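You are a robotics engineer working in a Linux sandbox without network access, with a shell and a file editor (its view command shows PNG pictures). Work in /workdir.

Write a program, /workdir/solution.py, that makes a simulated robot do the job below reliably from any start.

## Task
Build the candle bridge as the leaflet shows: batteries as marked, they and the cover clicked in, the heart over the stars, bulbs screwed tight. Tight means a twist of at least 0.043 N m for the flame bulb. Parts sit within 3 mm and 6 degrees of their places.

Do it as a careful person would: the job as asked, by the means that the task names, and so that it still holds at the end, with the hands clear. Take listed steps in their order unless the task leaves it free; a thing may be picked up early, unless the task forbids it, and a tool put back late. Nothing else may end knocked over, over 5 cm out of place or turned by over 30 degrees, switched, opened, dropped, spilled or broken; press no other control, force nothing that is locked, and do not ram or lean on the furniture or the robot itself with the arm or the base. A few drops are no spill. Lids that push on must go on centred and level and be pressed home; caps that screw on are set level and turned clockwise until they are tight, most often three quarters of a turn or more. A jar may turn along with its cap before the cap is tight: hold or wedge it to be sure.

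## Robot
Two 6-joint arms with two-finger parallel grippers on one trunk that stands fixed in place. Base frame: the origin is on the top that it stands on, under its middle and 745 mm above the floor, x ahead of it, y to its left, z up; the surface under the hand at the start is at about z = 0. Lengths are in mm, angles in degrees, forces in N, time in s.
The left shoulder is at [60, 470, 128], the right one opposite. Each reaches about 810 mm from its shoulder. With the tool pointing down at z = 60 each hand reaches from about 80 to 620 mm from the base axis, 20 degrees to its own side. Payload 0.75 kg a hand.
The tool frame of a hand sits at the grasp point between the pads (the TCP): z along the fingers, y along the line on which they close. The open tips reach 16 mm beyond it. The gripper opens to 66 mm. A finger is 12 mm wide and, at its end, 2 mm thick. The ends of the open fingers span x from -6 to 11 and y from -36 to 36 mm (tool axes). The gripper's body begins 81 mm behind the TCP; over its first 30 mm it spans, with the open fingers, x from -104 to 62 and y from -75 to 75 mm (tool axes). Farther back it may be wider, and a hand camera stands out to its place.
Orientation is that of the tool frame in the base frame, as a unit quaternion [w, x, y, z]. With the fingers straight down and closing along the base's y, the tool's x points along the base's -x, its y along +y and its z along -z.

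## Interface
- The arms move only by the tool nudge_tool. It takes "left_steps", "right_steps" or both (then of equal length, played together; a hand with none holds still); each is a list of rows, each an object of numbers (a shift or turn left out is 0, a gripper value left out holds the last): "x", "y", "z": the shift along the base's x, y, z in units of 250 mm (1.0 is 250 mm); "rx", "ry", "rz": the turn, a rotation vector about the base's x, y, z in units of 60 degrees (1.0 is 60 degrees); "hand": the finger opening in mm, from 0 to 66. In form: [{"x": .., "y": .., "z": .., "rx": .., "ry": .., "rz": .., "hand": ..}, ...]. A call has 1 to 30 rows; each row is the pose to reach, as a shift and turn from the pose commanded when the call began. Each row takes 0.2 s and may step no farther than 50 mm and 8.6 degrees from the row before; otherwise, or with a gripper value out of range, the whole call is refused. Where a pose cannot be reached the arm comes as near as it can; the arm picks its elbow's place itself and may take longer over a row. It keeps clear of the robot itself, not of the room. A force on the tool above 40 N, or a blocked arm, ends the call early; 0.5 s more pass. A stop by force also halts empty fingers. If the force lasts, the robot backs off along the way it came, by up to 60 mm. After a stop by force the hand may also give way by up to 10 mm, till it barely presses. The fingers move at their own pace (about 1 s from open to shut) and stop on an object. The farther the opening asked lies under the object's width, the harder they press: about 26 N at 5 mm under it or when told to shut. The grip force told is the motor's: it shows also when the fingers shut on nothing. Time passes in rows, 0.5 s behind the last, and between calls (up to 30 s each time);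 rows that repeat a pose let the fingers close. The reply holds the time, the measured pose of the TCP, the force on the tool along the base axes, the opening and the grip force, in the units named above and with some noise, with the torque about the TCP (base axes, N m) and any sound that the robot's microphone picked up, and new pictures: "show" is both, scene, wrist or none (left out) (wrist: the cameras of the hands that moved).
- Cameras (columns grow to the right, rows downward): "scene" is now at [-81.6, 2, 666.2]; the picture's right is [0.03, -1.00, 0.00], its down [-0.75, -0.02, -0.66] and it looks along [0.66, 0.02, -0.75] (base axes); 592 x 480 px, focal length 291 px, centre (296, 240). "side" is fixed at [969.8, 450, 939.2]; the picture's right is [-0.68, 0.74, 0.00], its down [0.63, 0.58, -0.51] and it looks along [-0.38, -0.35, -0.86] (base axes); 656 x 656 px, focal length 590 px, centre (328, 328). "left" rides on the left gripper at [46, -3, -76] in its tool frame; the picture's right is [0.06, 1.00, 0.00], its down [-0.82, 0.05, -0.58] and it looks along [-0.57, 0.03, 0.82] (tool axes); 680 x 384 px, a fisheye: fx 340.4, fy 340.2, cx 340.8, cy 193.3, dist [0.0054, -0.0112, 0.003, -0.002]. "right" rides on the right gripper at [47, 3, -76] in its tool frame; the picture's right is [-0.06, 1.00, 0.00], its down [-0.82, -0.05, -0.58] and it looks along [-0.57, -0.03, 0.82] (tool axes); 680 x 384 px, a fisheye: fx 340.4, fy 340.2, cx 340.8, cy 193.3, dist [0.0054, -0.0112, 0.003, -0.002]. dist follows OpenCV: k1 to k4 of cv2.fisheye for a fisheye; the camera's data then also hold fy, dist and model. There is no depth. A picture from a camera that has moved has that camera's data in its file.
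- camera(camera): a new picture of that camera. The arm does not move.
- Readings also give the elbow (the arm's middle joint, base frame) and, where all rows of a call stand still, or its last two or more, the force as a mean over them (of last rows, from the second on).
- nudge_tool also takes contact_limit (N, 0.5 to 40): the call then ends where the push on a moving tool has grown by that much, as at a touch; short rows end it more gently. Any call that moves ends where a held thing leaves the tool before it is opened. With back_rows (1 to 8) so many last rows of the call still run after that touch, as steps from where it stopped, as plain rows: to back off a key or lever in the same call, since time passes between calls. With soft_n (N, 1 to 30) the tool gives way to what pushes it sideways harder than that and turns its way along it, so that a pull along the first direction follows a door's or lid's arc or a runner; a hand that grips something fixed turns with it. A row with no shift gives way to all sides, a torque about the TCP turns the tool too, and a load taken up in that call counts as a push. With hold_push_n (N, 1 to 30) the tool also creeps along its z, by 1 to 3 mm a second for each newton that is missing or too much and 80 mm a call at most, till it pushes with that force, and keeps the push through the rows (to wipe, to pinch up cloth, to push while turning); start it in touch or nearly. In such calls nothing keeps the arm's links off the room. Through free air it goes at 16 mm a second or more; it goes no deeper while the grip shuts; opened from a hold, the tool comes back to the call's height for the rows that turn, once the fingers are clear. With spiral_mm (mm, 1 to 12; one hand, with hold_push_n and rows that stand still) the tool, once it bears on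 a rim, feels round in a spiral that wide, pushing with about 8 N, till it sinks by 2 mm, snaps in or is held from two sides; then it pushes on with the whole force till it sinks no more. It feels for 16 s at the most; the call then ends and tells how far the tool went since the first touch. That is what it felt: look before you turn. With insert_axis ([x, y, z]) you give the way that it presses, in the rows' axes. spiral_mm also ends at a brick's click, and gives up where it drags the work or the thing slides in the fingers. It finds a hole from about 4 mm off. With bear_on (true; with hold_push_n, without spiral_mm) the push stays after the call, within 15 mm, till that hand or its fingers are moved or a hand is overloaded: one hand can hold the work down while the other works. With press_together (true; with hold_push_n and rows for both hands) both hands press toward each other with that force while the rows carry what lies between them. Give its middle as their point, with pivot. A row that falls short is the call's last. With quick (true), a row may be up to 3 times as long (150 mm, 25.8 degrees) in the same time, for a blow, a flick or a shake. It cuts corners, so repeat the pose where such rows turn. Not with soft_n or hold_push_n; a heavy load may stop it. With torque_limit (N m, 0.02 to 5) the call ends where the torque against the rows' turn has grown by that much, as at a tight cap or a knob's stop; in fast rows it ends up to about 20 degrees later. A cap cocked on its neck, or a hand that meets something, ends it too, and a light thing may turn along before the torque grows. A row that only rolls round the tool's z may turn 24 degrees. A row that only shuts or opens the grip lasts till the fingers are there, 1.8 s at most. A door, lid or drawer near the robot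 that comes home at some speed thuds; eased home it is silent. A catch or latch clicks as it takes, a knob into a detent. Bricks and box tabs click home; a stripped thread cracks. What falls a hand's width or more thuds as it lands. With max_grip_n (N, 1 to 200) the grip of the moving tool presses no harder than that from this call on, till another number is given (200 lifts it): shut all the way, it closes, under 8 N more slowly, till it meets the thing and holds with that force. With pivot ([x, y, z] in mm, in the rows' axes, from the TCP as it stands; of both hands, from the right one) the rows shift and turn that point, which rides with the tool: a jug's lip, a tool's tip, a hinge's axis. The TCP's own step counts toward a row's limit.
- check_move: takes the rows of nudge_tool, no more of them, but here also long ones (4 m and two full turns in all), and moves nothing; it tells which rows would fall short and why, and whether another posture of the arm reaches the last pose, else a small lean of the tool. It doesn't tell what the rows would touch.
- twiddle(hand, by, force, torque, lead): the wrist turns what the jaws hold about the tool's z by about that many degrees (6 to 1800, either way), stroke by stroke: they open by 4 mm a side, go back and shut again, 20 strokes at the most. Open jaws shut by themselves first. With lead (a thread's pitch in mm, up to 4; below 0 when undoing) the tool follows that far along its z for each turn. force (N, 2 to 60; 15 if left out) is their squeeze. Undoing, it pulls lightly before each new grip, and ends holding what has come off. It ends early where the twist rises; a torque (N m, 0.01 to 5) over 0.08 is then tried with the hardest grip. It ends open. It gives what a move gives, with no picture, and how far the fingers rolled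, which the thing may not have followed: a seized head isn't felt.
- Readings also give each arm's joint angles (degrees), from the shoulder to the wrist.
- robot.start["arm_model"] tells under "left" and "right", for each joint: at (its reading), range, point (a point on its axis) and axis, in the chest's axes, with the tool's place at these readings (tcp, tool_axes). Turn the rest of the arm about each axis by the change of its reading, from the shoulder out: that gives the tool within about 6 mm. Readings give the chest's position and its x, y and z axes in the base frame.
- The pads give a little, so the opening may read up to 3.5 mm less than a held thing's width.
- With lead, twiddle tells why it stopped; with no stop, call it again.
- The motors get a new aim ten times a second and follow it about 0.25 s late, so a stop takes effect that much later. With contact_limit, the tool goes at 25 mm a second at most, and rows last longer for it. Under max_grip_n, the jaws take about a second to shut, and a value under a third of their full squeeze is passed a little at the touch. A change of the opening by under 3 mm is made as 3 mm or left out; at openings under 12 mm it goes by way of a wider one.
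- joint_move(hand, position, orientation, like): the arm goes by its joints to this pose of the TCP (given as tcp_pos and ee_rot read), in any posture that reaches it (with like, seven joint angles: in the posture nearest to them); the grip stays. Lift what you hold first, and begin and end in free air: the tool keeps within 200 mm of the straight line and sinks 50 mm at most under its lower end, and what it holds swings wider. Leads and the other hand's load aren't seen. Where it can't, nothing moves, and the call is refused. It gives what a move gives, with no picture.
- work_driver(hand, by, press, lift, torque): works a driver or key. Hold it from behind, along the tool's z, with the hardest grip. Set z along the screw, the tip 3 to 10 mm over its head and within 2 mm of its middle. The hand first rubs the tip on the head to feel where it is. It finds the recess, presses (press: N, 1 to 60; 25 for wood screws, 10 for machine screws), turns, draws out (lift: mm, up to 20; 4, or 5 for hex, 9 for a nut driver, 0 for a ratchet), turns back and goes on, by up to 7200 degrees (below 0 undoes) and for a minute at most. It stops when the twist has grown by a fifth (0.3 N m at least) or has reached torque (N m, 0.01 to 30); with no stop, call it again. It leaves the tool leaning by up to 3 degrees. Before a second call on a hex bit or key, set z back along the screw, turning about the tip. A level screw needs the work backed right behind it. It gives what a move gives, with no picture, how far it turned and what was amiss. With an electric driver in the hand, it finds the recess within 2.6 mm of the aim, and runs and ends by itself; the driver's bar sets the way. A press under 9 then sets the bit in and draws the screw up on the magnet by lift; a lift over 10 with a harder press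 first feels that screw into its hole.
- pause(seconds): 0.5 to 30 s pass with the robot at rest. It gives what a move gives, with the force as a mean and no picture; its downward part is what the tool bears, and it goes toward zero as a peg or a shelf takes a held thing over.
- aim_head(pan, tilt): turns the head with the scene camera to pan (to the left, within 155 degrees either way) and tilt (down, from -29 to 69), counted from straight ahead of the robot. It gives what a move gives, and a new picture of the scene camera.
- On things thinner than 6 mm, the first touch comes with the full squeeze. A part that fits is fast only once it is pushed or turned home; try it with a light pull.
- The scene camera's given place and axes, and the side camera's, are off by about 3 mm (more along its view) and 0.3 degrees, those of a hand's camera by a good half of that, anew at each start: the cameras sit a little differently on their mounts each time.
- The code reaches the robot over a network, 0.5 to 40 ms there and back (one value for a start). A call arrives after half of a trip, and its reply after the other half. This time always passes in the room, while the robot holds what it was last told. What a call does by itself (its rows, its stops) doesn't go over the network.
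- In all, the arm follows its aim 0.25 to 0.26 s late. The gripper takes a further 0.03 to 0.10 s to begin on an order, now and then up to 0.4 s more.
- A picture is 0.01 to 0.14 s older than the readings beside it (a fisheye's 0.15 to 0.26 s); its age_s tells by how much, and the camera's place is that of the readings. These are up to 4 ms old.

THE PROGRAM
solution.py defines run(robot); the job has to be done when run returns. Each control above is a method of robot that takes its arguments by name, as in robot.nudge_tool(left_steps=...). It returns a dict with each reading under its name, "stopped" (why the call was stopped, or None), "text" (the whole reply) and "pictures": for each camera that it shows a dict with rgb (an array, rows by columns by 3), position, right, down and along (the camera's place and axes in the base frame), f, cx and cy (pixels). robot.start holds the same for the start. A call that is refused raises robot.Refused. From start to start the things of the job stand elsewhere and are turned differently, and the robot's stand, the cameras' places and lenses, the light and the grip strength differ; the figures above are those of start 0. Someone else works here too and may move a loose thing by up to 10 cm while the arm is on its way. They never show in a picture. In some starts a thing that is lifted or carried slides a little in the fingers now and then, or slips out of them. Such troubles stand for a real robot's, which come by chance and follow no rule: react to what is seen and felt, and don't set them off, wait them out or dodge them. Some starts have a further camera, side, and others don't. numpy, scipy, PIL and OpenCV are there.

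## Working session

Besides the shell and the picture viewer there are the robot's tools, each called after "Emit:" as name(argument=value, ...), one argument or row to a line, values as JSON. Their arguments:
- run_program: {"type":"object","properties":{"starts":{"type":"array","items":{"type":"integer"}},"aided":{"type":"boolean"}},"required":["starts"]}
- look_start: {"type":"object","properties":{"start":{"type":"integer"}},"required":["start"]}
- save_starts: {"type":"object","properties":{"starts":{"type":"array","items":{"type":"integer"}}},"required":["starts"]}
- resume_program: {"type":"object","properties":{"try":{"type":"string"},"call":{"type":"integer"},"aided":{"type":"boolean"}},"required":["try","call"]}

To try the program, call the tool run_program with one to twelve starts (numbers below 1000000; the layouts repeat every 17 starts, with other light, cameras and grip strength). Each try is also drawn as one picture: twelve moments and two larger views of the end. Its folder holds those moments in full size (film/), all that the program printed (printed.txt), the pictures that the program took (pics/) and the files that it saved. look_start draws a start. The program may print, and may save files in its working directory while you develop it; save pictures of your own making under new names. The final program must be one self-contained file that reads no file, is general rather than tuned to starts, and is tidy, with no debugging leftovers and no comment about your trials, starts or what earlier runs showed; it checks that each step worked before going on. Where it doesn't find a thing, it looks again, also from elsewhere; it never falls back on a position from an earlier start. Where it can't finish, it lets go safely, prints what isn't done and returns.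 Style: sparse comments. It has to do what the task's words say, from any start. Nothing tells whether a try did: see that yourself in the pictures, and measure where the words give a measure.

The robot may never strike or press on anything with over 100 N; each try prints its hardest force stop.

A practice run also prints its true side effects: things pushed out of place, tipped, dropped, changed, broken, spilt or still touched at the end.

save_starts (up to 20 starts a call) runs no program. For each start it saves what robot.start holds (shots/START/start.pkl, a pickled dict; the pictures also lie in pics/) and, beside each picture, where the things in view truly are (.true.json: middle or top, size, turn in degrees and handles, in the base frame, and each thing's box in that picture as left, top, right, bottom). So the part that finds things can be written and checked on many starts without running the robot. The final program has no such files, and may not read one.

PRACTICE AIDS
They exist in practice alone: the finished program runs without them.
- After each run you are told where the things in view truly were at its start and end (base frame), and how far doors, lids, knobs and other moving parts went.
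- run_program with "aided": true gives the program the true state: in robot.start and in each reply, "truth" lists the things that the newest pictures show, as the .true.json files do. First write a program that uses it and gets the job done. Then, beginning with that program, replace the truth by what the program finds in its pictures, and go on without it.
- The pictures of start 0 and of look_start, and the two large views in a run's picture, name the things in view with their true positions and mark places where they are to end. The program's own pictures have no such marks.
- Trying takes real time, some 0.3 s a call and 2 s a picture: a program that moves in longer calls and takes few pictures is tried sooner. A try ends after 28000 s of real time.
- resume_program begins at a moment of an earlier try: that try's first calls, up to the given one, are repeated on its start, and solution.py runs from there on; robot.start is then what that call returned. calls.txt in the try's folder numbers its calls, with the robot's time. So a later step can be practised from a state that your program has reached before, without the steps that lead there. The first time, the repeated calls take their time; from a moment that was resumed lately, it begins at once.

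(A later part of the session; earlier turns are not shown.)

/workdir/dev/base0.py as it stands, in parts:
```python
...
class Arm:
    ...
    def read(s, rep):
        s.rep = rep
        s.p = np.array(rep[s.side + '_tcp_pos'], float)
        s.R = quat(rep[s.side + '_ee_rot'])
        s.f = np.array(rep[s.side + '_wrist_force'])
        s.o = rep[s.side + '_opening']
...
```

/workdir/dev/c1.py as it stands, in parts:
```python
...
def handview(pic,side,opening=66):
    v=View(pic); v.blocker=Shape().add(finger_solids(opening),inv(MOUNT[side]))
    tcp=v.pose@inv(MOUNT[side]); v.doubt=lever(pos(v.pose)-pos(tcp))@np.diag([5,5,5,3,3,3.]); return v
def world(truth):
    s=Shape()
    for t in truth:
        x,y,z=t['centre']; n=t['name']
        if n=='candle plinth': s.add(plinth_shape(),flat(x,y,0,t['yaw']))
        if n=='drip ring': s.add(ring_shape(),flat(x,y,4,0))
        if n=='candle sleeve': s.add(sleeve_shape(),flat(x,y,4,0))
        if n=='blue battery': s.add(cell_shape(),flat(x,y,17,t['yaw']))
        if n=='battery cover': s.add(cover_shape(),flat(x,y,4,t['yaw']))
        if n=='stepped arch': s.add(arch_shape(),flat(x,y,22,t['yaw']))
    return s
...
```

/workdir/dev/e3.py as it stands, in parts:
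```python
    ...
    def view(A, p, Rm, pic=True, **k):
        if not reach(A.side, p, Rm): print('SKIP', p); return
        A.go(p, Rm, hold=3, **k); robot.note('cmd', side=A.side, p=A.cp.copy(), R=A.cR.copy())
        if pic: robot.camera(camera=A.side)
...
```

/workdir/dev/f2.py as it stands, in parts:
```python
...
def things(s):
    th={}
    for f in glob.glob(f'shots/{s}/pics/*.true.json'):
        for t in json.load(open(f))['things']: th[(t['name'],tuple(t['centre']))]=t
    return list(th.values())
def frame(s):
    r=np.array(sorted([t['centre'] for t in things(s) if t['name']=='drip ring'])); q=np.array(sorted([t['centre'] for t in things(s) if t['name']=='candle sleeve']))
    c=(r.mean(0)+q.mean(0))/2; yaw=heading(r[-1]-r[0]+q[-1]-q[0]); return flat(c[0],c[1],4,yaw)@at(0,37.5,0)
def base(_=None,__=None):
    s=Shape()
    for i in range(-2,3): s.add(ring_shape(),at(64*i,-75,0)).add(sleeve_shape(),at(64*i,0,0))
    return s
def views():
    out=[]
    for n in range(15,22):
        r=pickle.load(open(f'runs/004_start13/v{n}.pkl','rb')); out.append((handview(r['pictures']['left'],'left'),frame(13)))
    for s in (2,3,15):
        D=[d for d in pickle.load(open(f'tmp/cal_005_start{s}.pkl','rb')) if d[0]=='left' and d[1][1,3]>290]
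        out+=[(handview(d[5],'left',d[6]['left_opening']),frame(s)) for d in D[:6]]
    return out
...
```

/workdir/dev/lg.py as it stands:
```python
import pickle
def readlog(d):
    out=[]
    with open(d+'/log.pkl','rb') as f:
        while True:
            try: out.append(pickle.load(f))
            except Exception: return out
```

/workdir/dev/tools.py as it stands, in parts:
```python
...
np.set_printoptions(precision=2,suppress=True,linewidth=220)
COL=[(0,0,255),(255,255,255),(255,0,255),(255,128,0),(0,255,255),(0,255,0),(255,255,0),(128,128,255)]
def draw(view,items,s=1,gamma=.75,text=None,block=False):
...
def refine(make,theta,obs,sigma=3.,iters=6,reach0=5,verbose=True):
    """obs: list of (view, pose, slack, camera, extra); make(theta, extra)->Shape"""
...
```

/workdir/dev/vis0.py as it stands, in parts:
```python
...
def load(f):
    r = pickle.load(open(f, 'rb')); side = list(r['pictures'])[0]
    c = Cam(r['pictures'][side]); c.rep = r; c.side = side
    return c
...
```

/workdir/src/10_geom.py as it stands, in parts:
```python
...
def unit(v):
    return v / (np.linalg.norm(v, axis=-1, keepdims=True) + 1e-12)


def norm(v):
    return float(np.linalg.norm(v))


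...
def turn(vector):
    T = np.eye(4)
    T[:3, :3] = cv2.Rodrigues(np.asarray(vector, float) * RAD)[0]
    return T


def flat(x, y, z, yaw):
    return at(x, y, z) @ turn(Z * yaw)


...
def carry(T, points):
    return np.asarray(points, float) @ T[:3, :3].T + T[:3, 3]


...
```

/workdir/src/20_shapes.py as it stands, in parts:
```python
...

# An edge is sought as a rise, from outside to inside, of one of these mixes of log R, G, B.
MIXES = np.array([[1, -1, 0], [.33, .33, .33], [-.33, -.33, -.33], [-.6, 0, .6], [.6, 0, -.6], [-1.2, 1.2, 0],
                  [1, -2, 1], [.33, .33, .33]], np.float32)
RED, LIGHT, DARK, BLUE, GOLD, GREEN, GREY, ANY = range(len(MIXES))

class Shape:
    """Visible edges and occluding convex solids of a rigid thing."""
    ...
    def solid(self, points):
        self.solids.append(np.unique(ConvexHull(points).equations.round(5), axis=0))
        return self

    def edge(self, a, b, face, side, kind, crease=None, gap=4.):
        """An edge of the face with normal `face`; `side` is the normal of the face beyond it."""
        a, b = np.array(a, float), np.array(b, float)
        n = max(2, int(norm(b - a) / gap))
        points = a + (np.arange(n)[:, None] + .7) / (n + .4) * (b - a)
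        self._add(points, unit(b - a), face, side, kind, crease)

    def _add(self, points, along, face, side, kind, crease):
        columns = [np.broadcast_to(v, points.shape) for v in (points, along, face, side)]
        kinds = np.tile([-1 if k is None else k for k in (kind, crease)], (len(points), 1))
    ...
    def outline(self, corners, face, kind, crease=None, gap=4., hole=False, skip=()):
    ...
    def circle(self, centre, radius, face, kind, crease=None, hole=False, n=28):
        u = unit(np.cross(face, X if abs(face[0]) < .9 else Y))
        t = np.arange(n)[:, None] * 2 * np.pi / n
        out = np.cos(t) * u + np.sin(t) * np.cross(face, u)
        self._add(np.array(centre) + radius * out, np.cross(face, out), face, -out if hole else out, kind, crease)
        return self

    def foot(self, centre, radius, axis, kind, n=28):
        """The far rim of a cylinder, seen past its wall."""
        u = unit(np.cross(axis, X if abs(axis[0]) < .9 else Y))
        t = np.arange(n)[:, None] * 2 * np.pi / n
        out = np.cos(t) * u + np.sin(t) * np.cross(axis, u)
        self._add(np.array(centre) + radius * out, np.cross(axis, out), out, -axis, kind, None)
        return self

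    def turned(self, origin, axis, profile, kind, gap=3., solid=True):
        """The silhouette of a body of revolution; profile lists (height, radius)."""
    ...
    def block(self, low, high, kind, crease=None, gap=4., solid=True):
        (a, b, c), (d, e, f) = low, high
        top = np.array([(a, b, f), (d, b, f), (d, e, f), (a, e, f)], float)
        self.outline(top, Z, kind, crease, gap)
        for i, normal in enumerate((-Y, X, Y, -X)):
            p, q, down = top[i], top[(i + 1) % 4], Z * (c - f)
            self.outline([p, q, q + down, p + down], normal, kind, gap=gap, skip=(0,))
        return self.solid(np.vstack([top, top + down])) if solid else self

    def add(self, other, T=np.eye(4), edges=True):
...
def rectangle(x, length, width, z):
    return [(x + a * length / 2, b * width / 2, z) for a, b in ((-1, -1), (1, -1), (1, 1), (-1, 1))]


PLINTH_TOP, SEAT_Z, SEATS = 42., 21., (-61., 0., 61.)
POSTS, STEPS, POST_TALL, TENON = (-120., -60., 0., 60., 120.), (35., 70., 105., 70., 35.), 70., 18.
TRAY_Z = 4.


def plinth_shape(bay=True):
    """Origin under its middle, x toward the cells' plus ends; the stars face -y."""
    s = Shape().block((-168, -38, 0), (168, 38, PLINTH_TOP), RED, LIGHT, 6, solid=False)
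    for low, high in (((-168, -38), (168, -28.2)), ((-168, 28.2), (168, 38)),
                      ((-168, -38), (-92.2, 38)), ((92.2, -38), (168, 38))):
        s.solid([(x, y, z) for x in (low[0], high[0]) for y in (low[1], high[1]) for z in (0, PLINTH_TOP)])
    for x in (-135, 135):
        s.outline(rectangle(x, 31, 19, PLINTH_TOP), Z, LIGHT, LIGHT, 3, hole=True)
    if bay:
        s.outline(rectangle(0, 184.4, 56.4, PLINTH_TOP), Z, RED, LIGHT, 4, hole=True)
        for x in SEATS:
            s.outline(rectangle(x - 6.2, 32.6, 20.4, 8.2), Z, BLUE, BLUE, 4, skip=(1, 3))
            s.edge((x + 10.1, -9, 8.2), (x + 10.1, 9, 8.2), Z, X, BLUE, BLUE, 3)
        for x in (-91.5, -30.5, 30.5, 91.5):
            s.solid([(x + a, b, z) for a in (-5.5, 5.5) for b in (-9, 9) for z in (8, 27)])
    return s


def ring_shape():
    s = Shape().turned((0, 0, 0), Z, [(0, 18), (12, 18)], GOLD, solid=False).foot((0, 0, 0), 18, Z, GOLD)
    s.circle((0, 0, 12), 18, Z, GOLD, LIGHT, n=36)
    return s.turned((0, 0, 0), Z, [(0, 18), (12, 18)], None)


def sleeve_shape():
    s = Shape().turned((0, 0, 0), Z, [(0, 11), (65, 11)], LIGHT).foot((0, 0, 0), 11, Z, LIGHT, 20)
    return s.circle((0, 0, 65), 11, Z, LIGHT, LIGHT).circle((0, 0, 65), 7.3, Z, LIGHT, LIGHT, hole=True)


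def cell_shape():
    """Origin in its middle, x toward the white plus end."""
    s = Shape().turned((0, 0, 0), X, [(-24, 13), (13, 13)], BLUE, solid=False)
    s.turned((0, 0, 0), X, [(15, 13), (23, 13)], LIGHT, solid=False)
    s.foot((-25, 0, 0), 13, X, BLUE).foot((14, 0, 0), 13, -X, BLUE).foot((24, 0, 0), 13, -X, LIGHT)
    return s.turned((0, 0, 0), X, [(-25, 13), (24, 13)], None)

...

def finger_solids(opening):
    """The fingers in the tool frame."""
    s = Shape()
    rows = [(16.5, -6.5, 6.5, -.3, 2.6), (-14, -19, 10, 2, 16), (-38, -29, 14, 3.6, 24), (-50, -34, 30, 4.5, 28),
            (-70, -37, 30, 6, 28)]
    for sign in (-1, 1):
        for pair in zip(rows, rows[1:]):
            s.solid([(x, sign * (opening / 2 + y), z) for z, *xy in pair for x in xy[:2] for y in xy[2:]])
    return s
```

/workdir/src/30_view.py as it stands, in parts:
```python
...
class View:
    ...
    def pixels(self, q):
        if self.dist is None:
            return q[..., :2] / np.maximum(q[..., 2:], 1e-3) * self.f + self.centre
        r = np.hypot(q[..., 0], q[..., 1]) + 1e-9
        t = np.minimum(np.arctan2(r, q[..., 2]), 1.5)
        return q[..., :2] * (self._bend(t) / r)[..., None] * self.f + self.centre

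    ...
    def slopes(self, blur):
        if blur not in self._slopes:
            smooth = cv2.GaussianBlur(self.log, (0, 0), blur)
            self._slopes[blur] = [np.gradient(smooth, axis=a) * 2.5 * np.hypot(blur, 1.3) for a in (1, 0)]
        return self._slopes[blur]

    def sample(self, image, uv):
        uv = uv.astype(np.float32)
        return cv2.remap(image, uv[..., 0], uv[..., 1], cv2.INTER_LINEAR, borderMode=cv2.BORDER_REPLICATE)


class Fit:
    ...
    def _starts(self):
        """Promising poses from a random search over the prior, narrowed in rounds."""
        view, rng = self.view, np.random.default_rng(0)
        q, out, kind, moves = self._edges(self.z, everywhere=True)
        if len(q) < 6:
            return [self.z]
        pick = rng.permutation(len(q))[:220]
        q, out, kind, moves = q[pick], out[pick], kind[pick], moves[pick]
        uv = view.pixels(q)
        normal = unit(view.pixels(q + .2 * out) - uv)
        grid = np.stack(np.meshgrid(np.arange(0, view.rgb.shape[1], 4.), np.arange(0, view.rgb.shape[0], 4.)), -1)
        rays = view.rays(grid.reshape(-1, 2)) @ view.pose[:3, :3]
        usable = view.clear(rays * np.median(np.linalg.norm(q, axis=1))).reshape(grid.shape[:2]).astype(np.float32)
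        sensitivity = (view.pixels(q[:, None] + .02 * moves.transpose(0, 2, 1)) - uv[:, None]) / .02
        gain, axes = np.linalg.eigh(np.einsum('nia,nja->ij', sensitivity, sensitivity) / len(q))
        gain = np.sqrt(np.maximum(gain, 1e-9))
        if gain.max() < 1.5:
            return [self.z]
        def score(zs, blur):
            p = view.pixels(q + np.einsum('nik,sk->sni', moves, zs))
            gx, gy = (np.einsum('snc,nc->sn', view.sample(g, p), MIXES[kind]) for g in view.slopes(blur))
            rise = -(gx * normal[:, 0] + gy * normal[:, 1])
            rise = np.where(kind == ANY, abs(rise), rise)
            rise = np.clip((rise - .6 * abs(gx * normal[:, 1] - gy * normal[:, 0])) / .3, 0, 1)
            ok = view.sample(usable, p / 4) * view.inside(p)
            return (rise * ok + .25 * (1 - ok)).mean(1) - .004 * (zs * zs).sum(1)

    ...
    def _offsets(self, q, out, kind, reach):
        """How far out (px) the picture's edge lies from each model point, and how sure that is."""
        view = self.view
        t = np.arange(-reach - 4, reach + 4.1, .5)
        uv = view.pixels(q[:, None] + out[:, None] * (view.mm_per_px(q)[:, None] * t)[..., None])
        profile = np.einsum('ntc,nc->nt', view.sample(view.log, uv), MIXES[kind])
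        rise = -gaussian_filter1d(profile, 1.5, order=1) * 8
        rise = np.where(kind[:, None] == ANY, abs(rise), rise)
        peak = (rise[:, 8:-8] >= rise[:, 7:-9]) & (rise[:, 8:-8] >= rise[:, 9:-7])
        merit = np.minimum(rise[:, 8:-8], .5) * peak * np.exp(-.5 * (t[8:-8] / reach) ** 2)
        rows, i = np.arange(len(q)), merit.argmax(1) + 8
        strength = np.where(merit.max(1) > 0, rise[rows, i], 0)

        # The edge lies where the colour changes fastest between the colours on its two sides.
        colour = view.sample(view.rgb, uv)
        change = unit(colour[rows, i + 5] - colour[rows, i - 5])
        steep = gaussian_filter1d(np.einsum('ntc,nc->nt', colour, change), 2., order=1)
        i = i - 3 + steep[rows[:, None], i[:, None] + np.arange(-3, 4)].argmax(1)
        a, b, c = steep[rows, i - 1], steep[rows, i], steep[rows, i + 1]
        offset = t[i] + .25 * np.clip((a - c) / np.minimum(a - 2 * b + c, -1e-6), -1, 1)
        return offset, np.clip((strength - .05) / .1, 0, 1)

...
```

View /workdir/tmp/a.png

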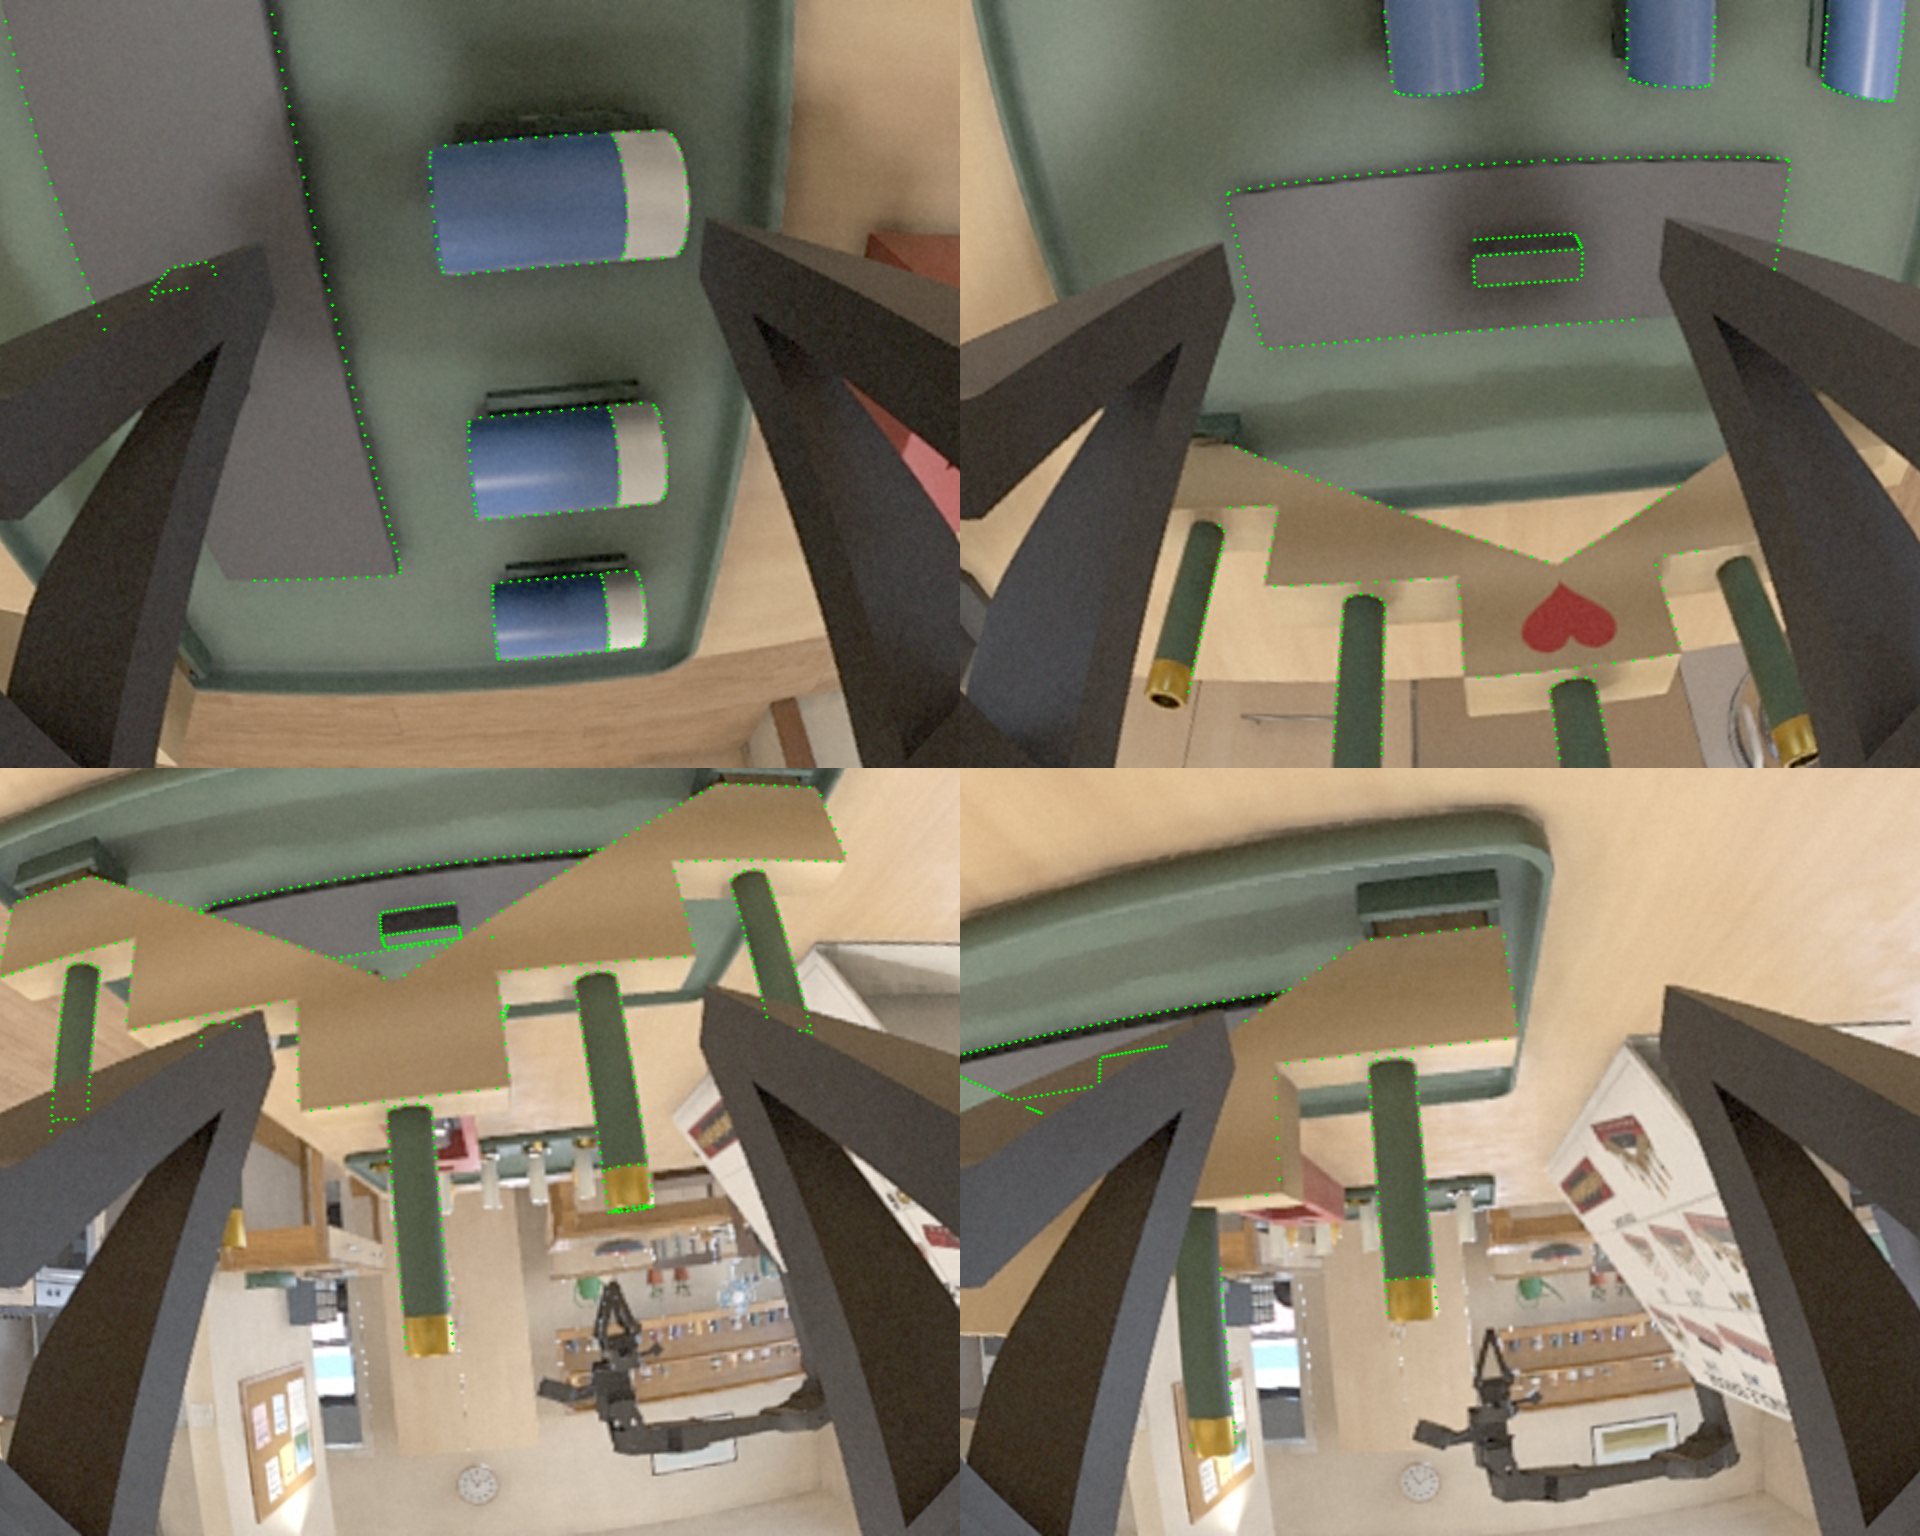

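```bash
cd /workdir; python3 - <<'E'
s=open('src/20_shapes.py').read()
a=s.index("PLINTH_TOP, SEAT_Z")
s=s[:a]+'''PLINTH_TOP, SEAT_Z, SEATS = 42., 21., (-61., 0., 61.)
POSTS, STEPS, POST_TALL, TENON = (-120., -60., 0., 60., 120.), (34., 69., 104., 69., 34.), 70.5, 18.5
TRAY_Z, TRAY_LONG, TRAY_WIDE, TRAY_RIM = 4., 345., 250., 14.
FLAME = [(10, 6), (13, 7.6), (17, 9.5), (22, 9.7), (27, 9.4), (33, 7.65), (39, 5.8), (45, 3.25), (50, .95)]


def plinth_shape(bay=True, mortises=True):
    """Origin under its middle, x toward the cells' plus ends; the stars face -y."""
    s = Shape().block((-168, -38, 0), (168, 38, PLINTH_TOP), RED, LIGHT, 6, solid=False)
    for low, high in (((-168, -38), (168, -28.2)), ((-168, 28.2), (168, 38)),
                      ((-168, -38), (-92.2, 38)), ((92.2, -38), (168, 38))):
        s.box((*low, 0), (*high, PLINTH_TOP))
    for x in (-135, 135) if mortises else ():
        s.outline(rectangle(x, 31, 19, PLINTH_TOP), Z, LIGHT, LIGHT, 3, hole=True)
    if bay:
        s.outline(rectangle(0, 184.4, 56.4, PLINTH_TOP), Z, RED, LIGHT, 4, hole=True)
        for x in SEATS:
            s.outline(rectangle(x - 6.2, 32.6, 20.4, 8.2), Z, BLUE, BLUE, 4, skip=(1, 3))
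            s.edge((x + 10.1, -9, 8.2), (x + 10.1, 9, 8.2), Z, X, BLUE, BLUE, 3)
        for x in (-91.5, -30.5, 30.5, 91.5):
            s.box((x - 5.5, -9, 8), (x + 5.5, 9, 27))
    return s


def ring_shape():
    s = Shape().turned((0, 0, 0), Z, [(0, 18), (12, 18)], GOLD, solid=False).foot((0, 0, 0), 18, Z, GOLD)
    s.circle((0, 0, 12), 18.05, Z, GOLD, LIGHT, n=36).circle((0, 0, 12), 15.75, Z, ANY, ANY, hole=True, n=32)
    s.circle((0, 0, 3.1), 7.3, Z, ANY, ANY, hole=True, n=20)
    for k in range(12):
        s.solid(carry(turn(Z * 30 * k), [(r, g * r * .27, z) for r in (15.5, 17.4) for g in (-1, 1) for z in (0, 12)]))
    return s


def sleeve_shape():
    s = Shape().turned((0, 0, 0), Z, [(0, 10.9), (65, 10.9)], PALE).foot((0, 0, 0), 10.9, Z, PALE, 24)
    return s.circle((0, 0, 65), 10.9, Z, PALE, LIGHT).circle((0, 0, 65), 7.3, Z, LIGHT, LIGHT, hole=True)


def bulb_shape():
    """Origin under its screw base."""
    return Shape().turned((0, 0, 0), Z, FLAME, GOLD, gap=1.2)


def cell_shape():
    """Origin in its middle, x toward the white plus end."""
    s = Shape().turned((0, 0, 0), X, [(-23.5, 13), (10, 13)], BLUE, gap=2., solid=False)
    s.turned((0, 0, 0), X, [(12, 13), (22, 13)], LIGHT, gap=2., solid=False)
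    s.foot((-24.5, 0, 0), 12.5, X, BLUE).foot((11, 0, 0), 13, -X, BLUE).foot((22.8, 0, 0), 12.5, -X, LIGHT)
    return s.turned((0, 0, 0), X, [(-24.5, 13), (22.8, 13)], None)


def cover_shape():
    """Origin under the middle of its plate."""
    return Shape().block((-95, -30, 0), (95, 30, 3), GREY).block((-17.5, -5.2, 3), (17.5, 5.2, 16.5), ANY, ANY, 2.5)


def post_shape(stem=True):
    s = Shape().turned((0, 0, 0), Z, [(0, 6.5), (POST_TALL, 6.5)], None)
    if stem:
        s.turned((0, 0, 0), Z, [(1, 6.5), (58, 6.5)], ANY, solid=False).foot((0, 0, 0), 6.5, Z, DARK, 12)
        s.turned((0, 0, 0), Z, [(60, 6.5), (69.5, 6.5)], ANY, solid=False).foot((0, 0, 59.2), 6.5, Z, GOLD, 14)
    return s.circle((0, 0, POST_TALL), 4.7, Z, LIGHT, LIGHT, hole=True, n=16)


def arch_shape(posts=True):
    """Origin between the shoulders of its tenons; the heart faces -y."""
    s = Shape()
    half = [(0, 68), (115, 0), (155, 0), (155, 34), (90, 34), (90, 69), (30, 69), (30, 104)]
    profile = half + [(-x, z) for x, z in half[:0:-1]]
    for y in (-12, 12):
        s.outline([(x, y, z) for x, z in profile], Y * np.sign(y), ANY, ANY, gap=5)
    for (x, long), z in zip(((-122.5, 65), (-60, 60), (0, 60), (60, 60), (122.5, 65)), STEPS):
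        s.outline(rectangle(x, long, 24, z), Z, ANY, gap=5, skip=(3,) if x > 0 else (1,) if x < 0 else ())
    for sign in (-1, 1):
        for piece in ([(0, 68), (30, 50.3), (30, 104), (0, 104)], [(30, 50.3), (90, 14.8), (90, 69), (30, 69)],
                      [(90, 14.8), (115, 0), (155, 0), (155, 34), (90, 34)]):
            s.solid([(sign * x, y, z) for x, z in piece for y in (-12, 12)])
    for x, z in zip(POSTS, STEPS) if posts else ():
        s.add(post_shape(), at(x, 0, z))
    return s


def tray_shape(long=TRAY_LONG, wide=TRAY_WIDE, rim=TRAY_RIM):
    s = Shape()
    for out, along, a, b in ((X, Y, long / 2, wide / 2), (Y, X, wide / 2, long / 2)):
        for out in (out, -out):
            ends = [out * a + along * (b - 20) * k for k in (-1, 1)]
            s.edge(ends[0] + Z * rim, ends[1] + Z * rim, Z, out, GREEN, gap=6).edge(*ends, out, -Z, GREEN, gap=6)
    return s


def leaflet_shape():
    """Origin in the middle of the sheet's foot, which faces x."""
    sheet = [(0, -210, 0), (0, 210, 0), (-148, 210, 257), (-148, -210, 257)]
    s = Shape().outline(sheet, unit(np.array([257., 0, 148])), PALE, gap=10)
    s.outline(sheet, -unit(np.array([257., 0, 148])), PALE, gap=10)
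    s.outline(rectangle(-95, 188, 420, 1), Z, BLUE, BLUE, gap=8, skip=(1,))
    return s.solid(np.vstack([sheet, np.array(sheet) - (2, 0, 0)]))


def finger_shape(opening):
    """The fingers in the tool frame."""
    s = Shape()
    rows = [(17.5, -3, 8, -.1, 3.3), (-20, -18, 14, 3.5, 25.8), (-38, -29, 20, 3.6, 27), (-50, -34, 30, 4.5, 28),
            (-70, -37, 30, 6, 28)]
    for sign in (-1, 1):
        for pair in zip(rows, rows[1:]):
            s.solid([(x, sign * (opening / 2 + y), z) for z, *xy in pair for x in xy[:2] for y in xy[2:]])
    return s


def fingertip_shape(opening):
    s = Shape()
    for sign in (-1, 1):
        a, b, c, d, e = (np.array([(-2.37, .43, 17.12), (7.51, .43, 17.12), (-15.54, 4.05, -20), (7.51, 3.18, 17.12),
                                   (13.41, 25.31, -20)]) + Y * opening / 2) * (1, sign, 1)
        s.edge(a, b, -sign * Y, Z, DARK, gap=1.).edge(a, c, -sign * Y, -X, DARK, gap=2.)
        s.edge(d, e, X, sign * Y, DARK, gap=2.)
    return s
'''
s=s.replace("[1, -2, 1], [.33, .33, .33]], np.float32)","[1, -2, 1], [0, 0, .8], [0, 0, 0]], np.float32)").replace("GREEN, GREY, ANY = range","GREEN, GREY, PALE, ANY = range")
s=s.replace("# An edge is sought as a rise, from outside to inside, of one of these mixes of log R, G, B.","# An edge is sought as a rise, from outside to inside, of one of these mixes of log R, G, B, or as any change.")
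s=s.replace('''    def edge(self, a, b,''','''    def box(self, low, high):
        return self.solid([(x, y, z) for x in (low[0], high[0]) for y in (low[1], high[1]) for z in (low[2], high[2])])

    def edge(self, a, b,''')
s=s.replace("""        self._add(points, unit(b - a), face, side, kind, crease)

    def _add""","""        self._add(points, unit(b - a), face, side, kind, crease)
        return self

    def _add""")
s=s.replace("return self.solid(np.vstack([top, top + down])) if solid else self","return self.box(low, high) if solid else self")
open('src/20_shapes.py','w').write(s)
s=open('src/30_view.py').read()
s=s.replace('''        profile = np.einsum('ntc,nc->nt', view.sample(view.log, uv), MIXES[kind])
        rise = -gaussian_filter1d(profile, 1.5, order=1) * 8
        rise = np.where(kind[:, None] == ANY, abs(rise), rise)
''','''        slope = -gaussian_filter1d(view.sample(view.log, uv), 1.5, axis=1, order=1) * 8
        rise = np.where(kind[:, None] == ANY, .5 * np.linalg.norm(slope, axis=2),
                        np.einsum('ntc,nc->nt', slope, MIXES[kind]))
''')
s=s.replace('''            gx, gy = (np.einsum('snc,nc->sn', view.sample(g, p), MIXES[kind]) for g in view.slopes(blur))
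''','''            gx, gy = (np.einsum('snc,nc->sn', view.sample(g, p), mix) for g in view.slopes(blur))
''')
s=s.replace('''        uv = view.pixels(q)
        normal =''','''        uv, mix = view.pixels(q), MIXES[np.where(kind == ANY, LIGHT, kind)]
        normal =''')
open('src/30_view.py','w').write(s)
s=open('dev/tools.py').read().replace("(128,128,255)]","(200,255,200),(128,128,255)]"); open('dev/tools.py','w').write(s)
s=open('dev/c1.py').read().replace("finger_solids","finger_shape").replace("flat(x,y,4,t['yaw']))\n        if n=='stepped","flat(x,y,8,t['yaw']))\n        if n=='stepped"); open('dev/c1.py','w').write(s)
E
cat > dev/f5.py <<'E'
from f2 import *
def make(t,_):
    s=base()
    for i in range(-2,3): s.add(bulb_shape(),at(64*i,75,0))
    return s.add(tray_shape(*t[:3]),at(t[3],t[4],-4))
V=views(); obs=[(v,T,np.zeros((6,0)),True,None) for v,T in V[:13]]
th,fits=refine(make,[345,250,14,0,0],obs,sigma=5,iters=6,reach0=8,verbose=False); print(th)
ims=[draw(o[0],[f],1,.6) for f,o in list(zip(fits,obs))[:4]]
def rframe(s):
    t=[t for t in things(s) if t['name']=='battery cover'][0]; return flat(t['centre'][0],t['centre'][1],4,t['yaw']+180)
def make(t,_):
    W=Shape().add(cover_shape(),at(0,0,4)).add(arch_shape(),at(0,-77,18.5))
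    for i in (-1,0,1): W.add(cell_shape(),flat(45.9+70*i,83.2,13,90))
    return W.add(tray_shape(*t[:3]),at(t[3],t[4],-4))
obs=[]
for n in range(22,34):
    r=pickle.load(open(f'runs/004_start13/v{n}.pkl','rb')); obs.append((handview(r['pictures']['right'],'right'),rframe(13),np.zeros((6,0)),True,None))
th,fits=refine(make,[*th[:3],0,10],obs,sigma=5,iters=6,reach0=8,verbose=False); print(th)
sheet(ims+[draw(obs[i][0],[fits[i]],1,.6) for i in (0,2,6,8,9)],3)
E
python3 dev/f5.py
```

```text
sd [0.26 0.19 0.13 0.12 0.06]
[338.99 249.63  13.91   0.41  -0.06]
sd [0.42 0.27 0.21 0.14 0.11]
[337.98 247.3   14.37  -0.52   9.19]
```

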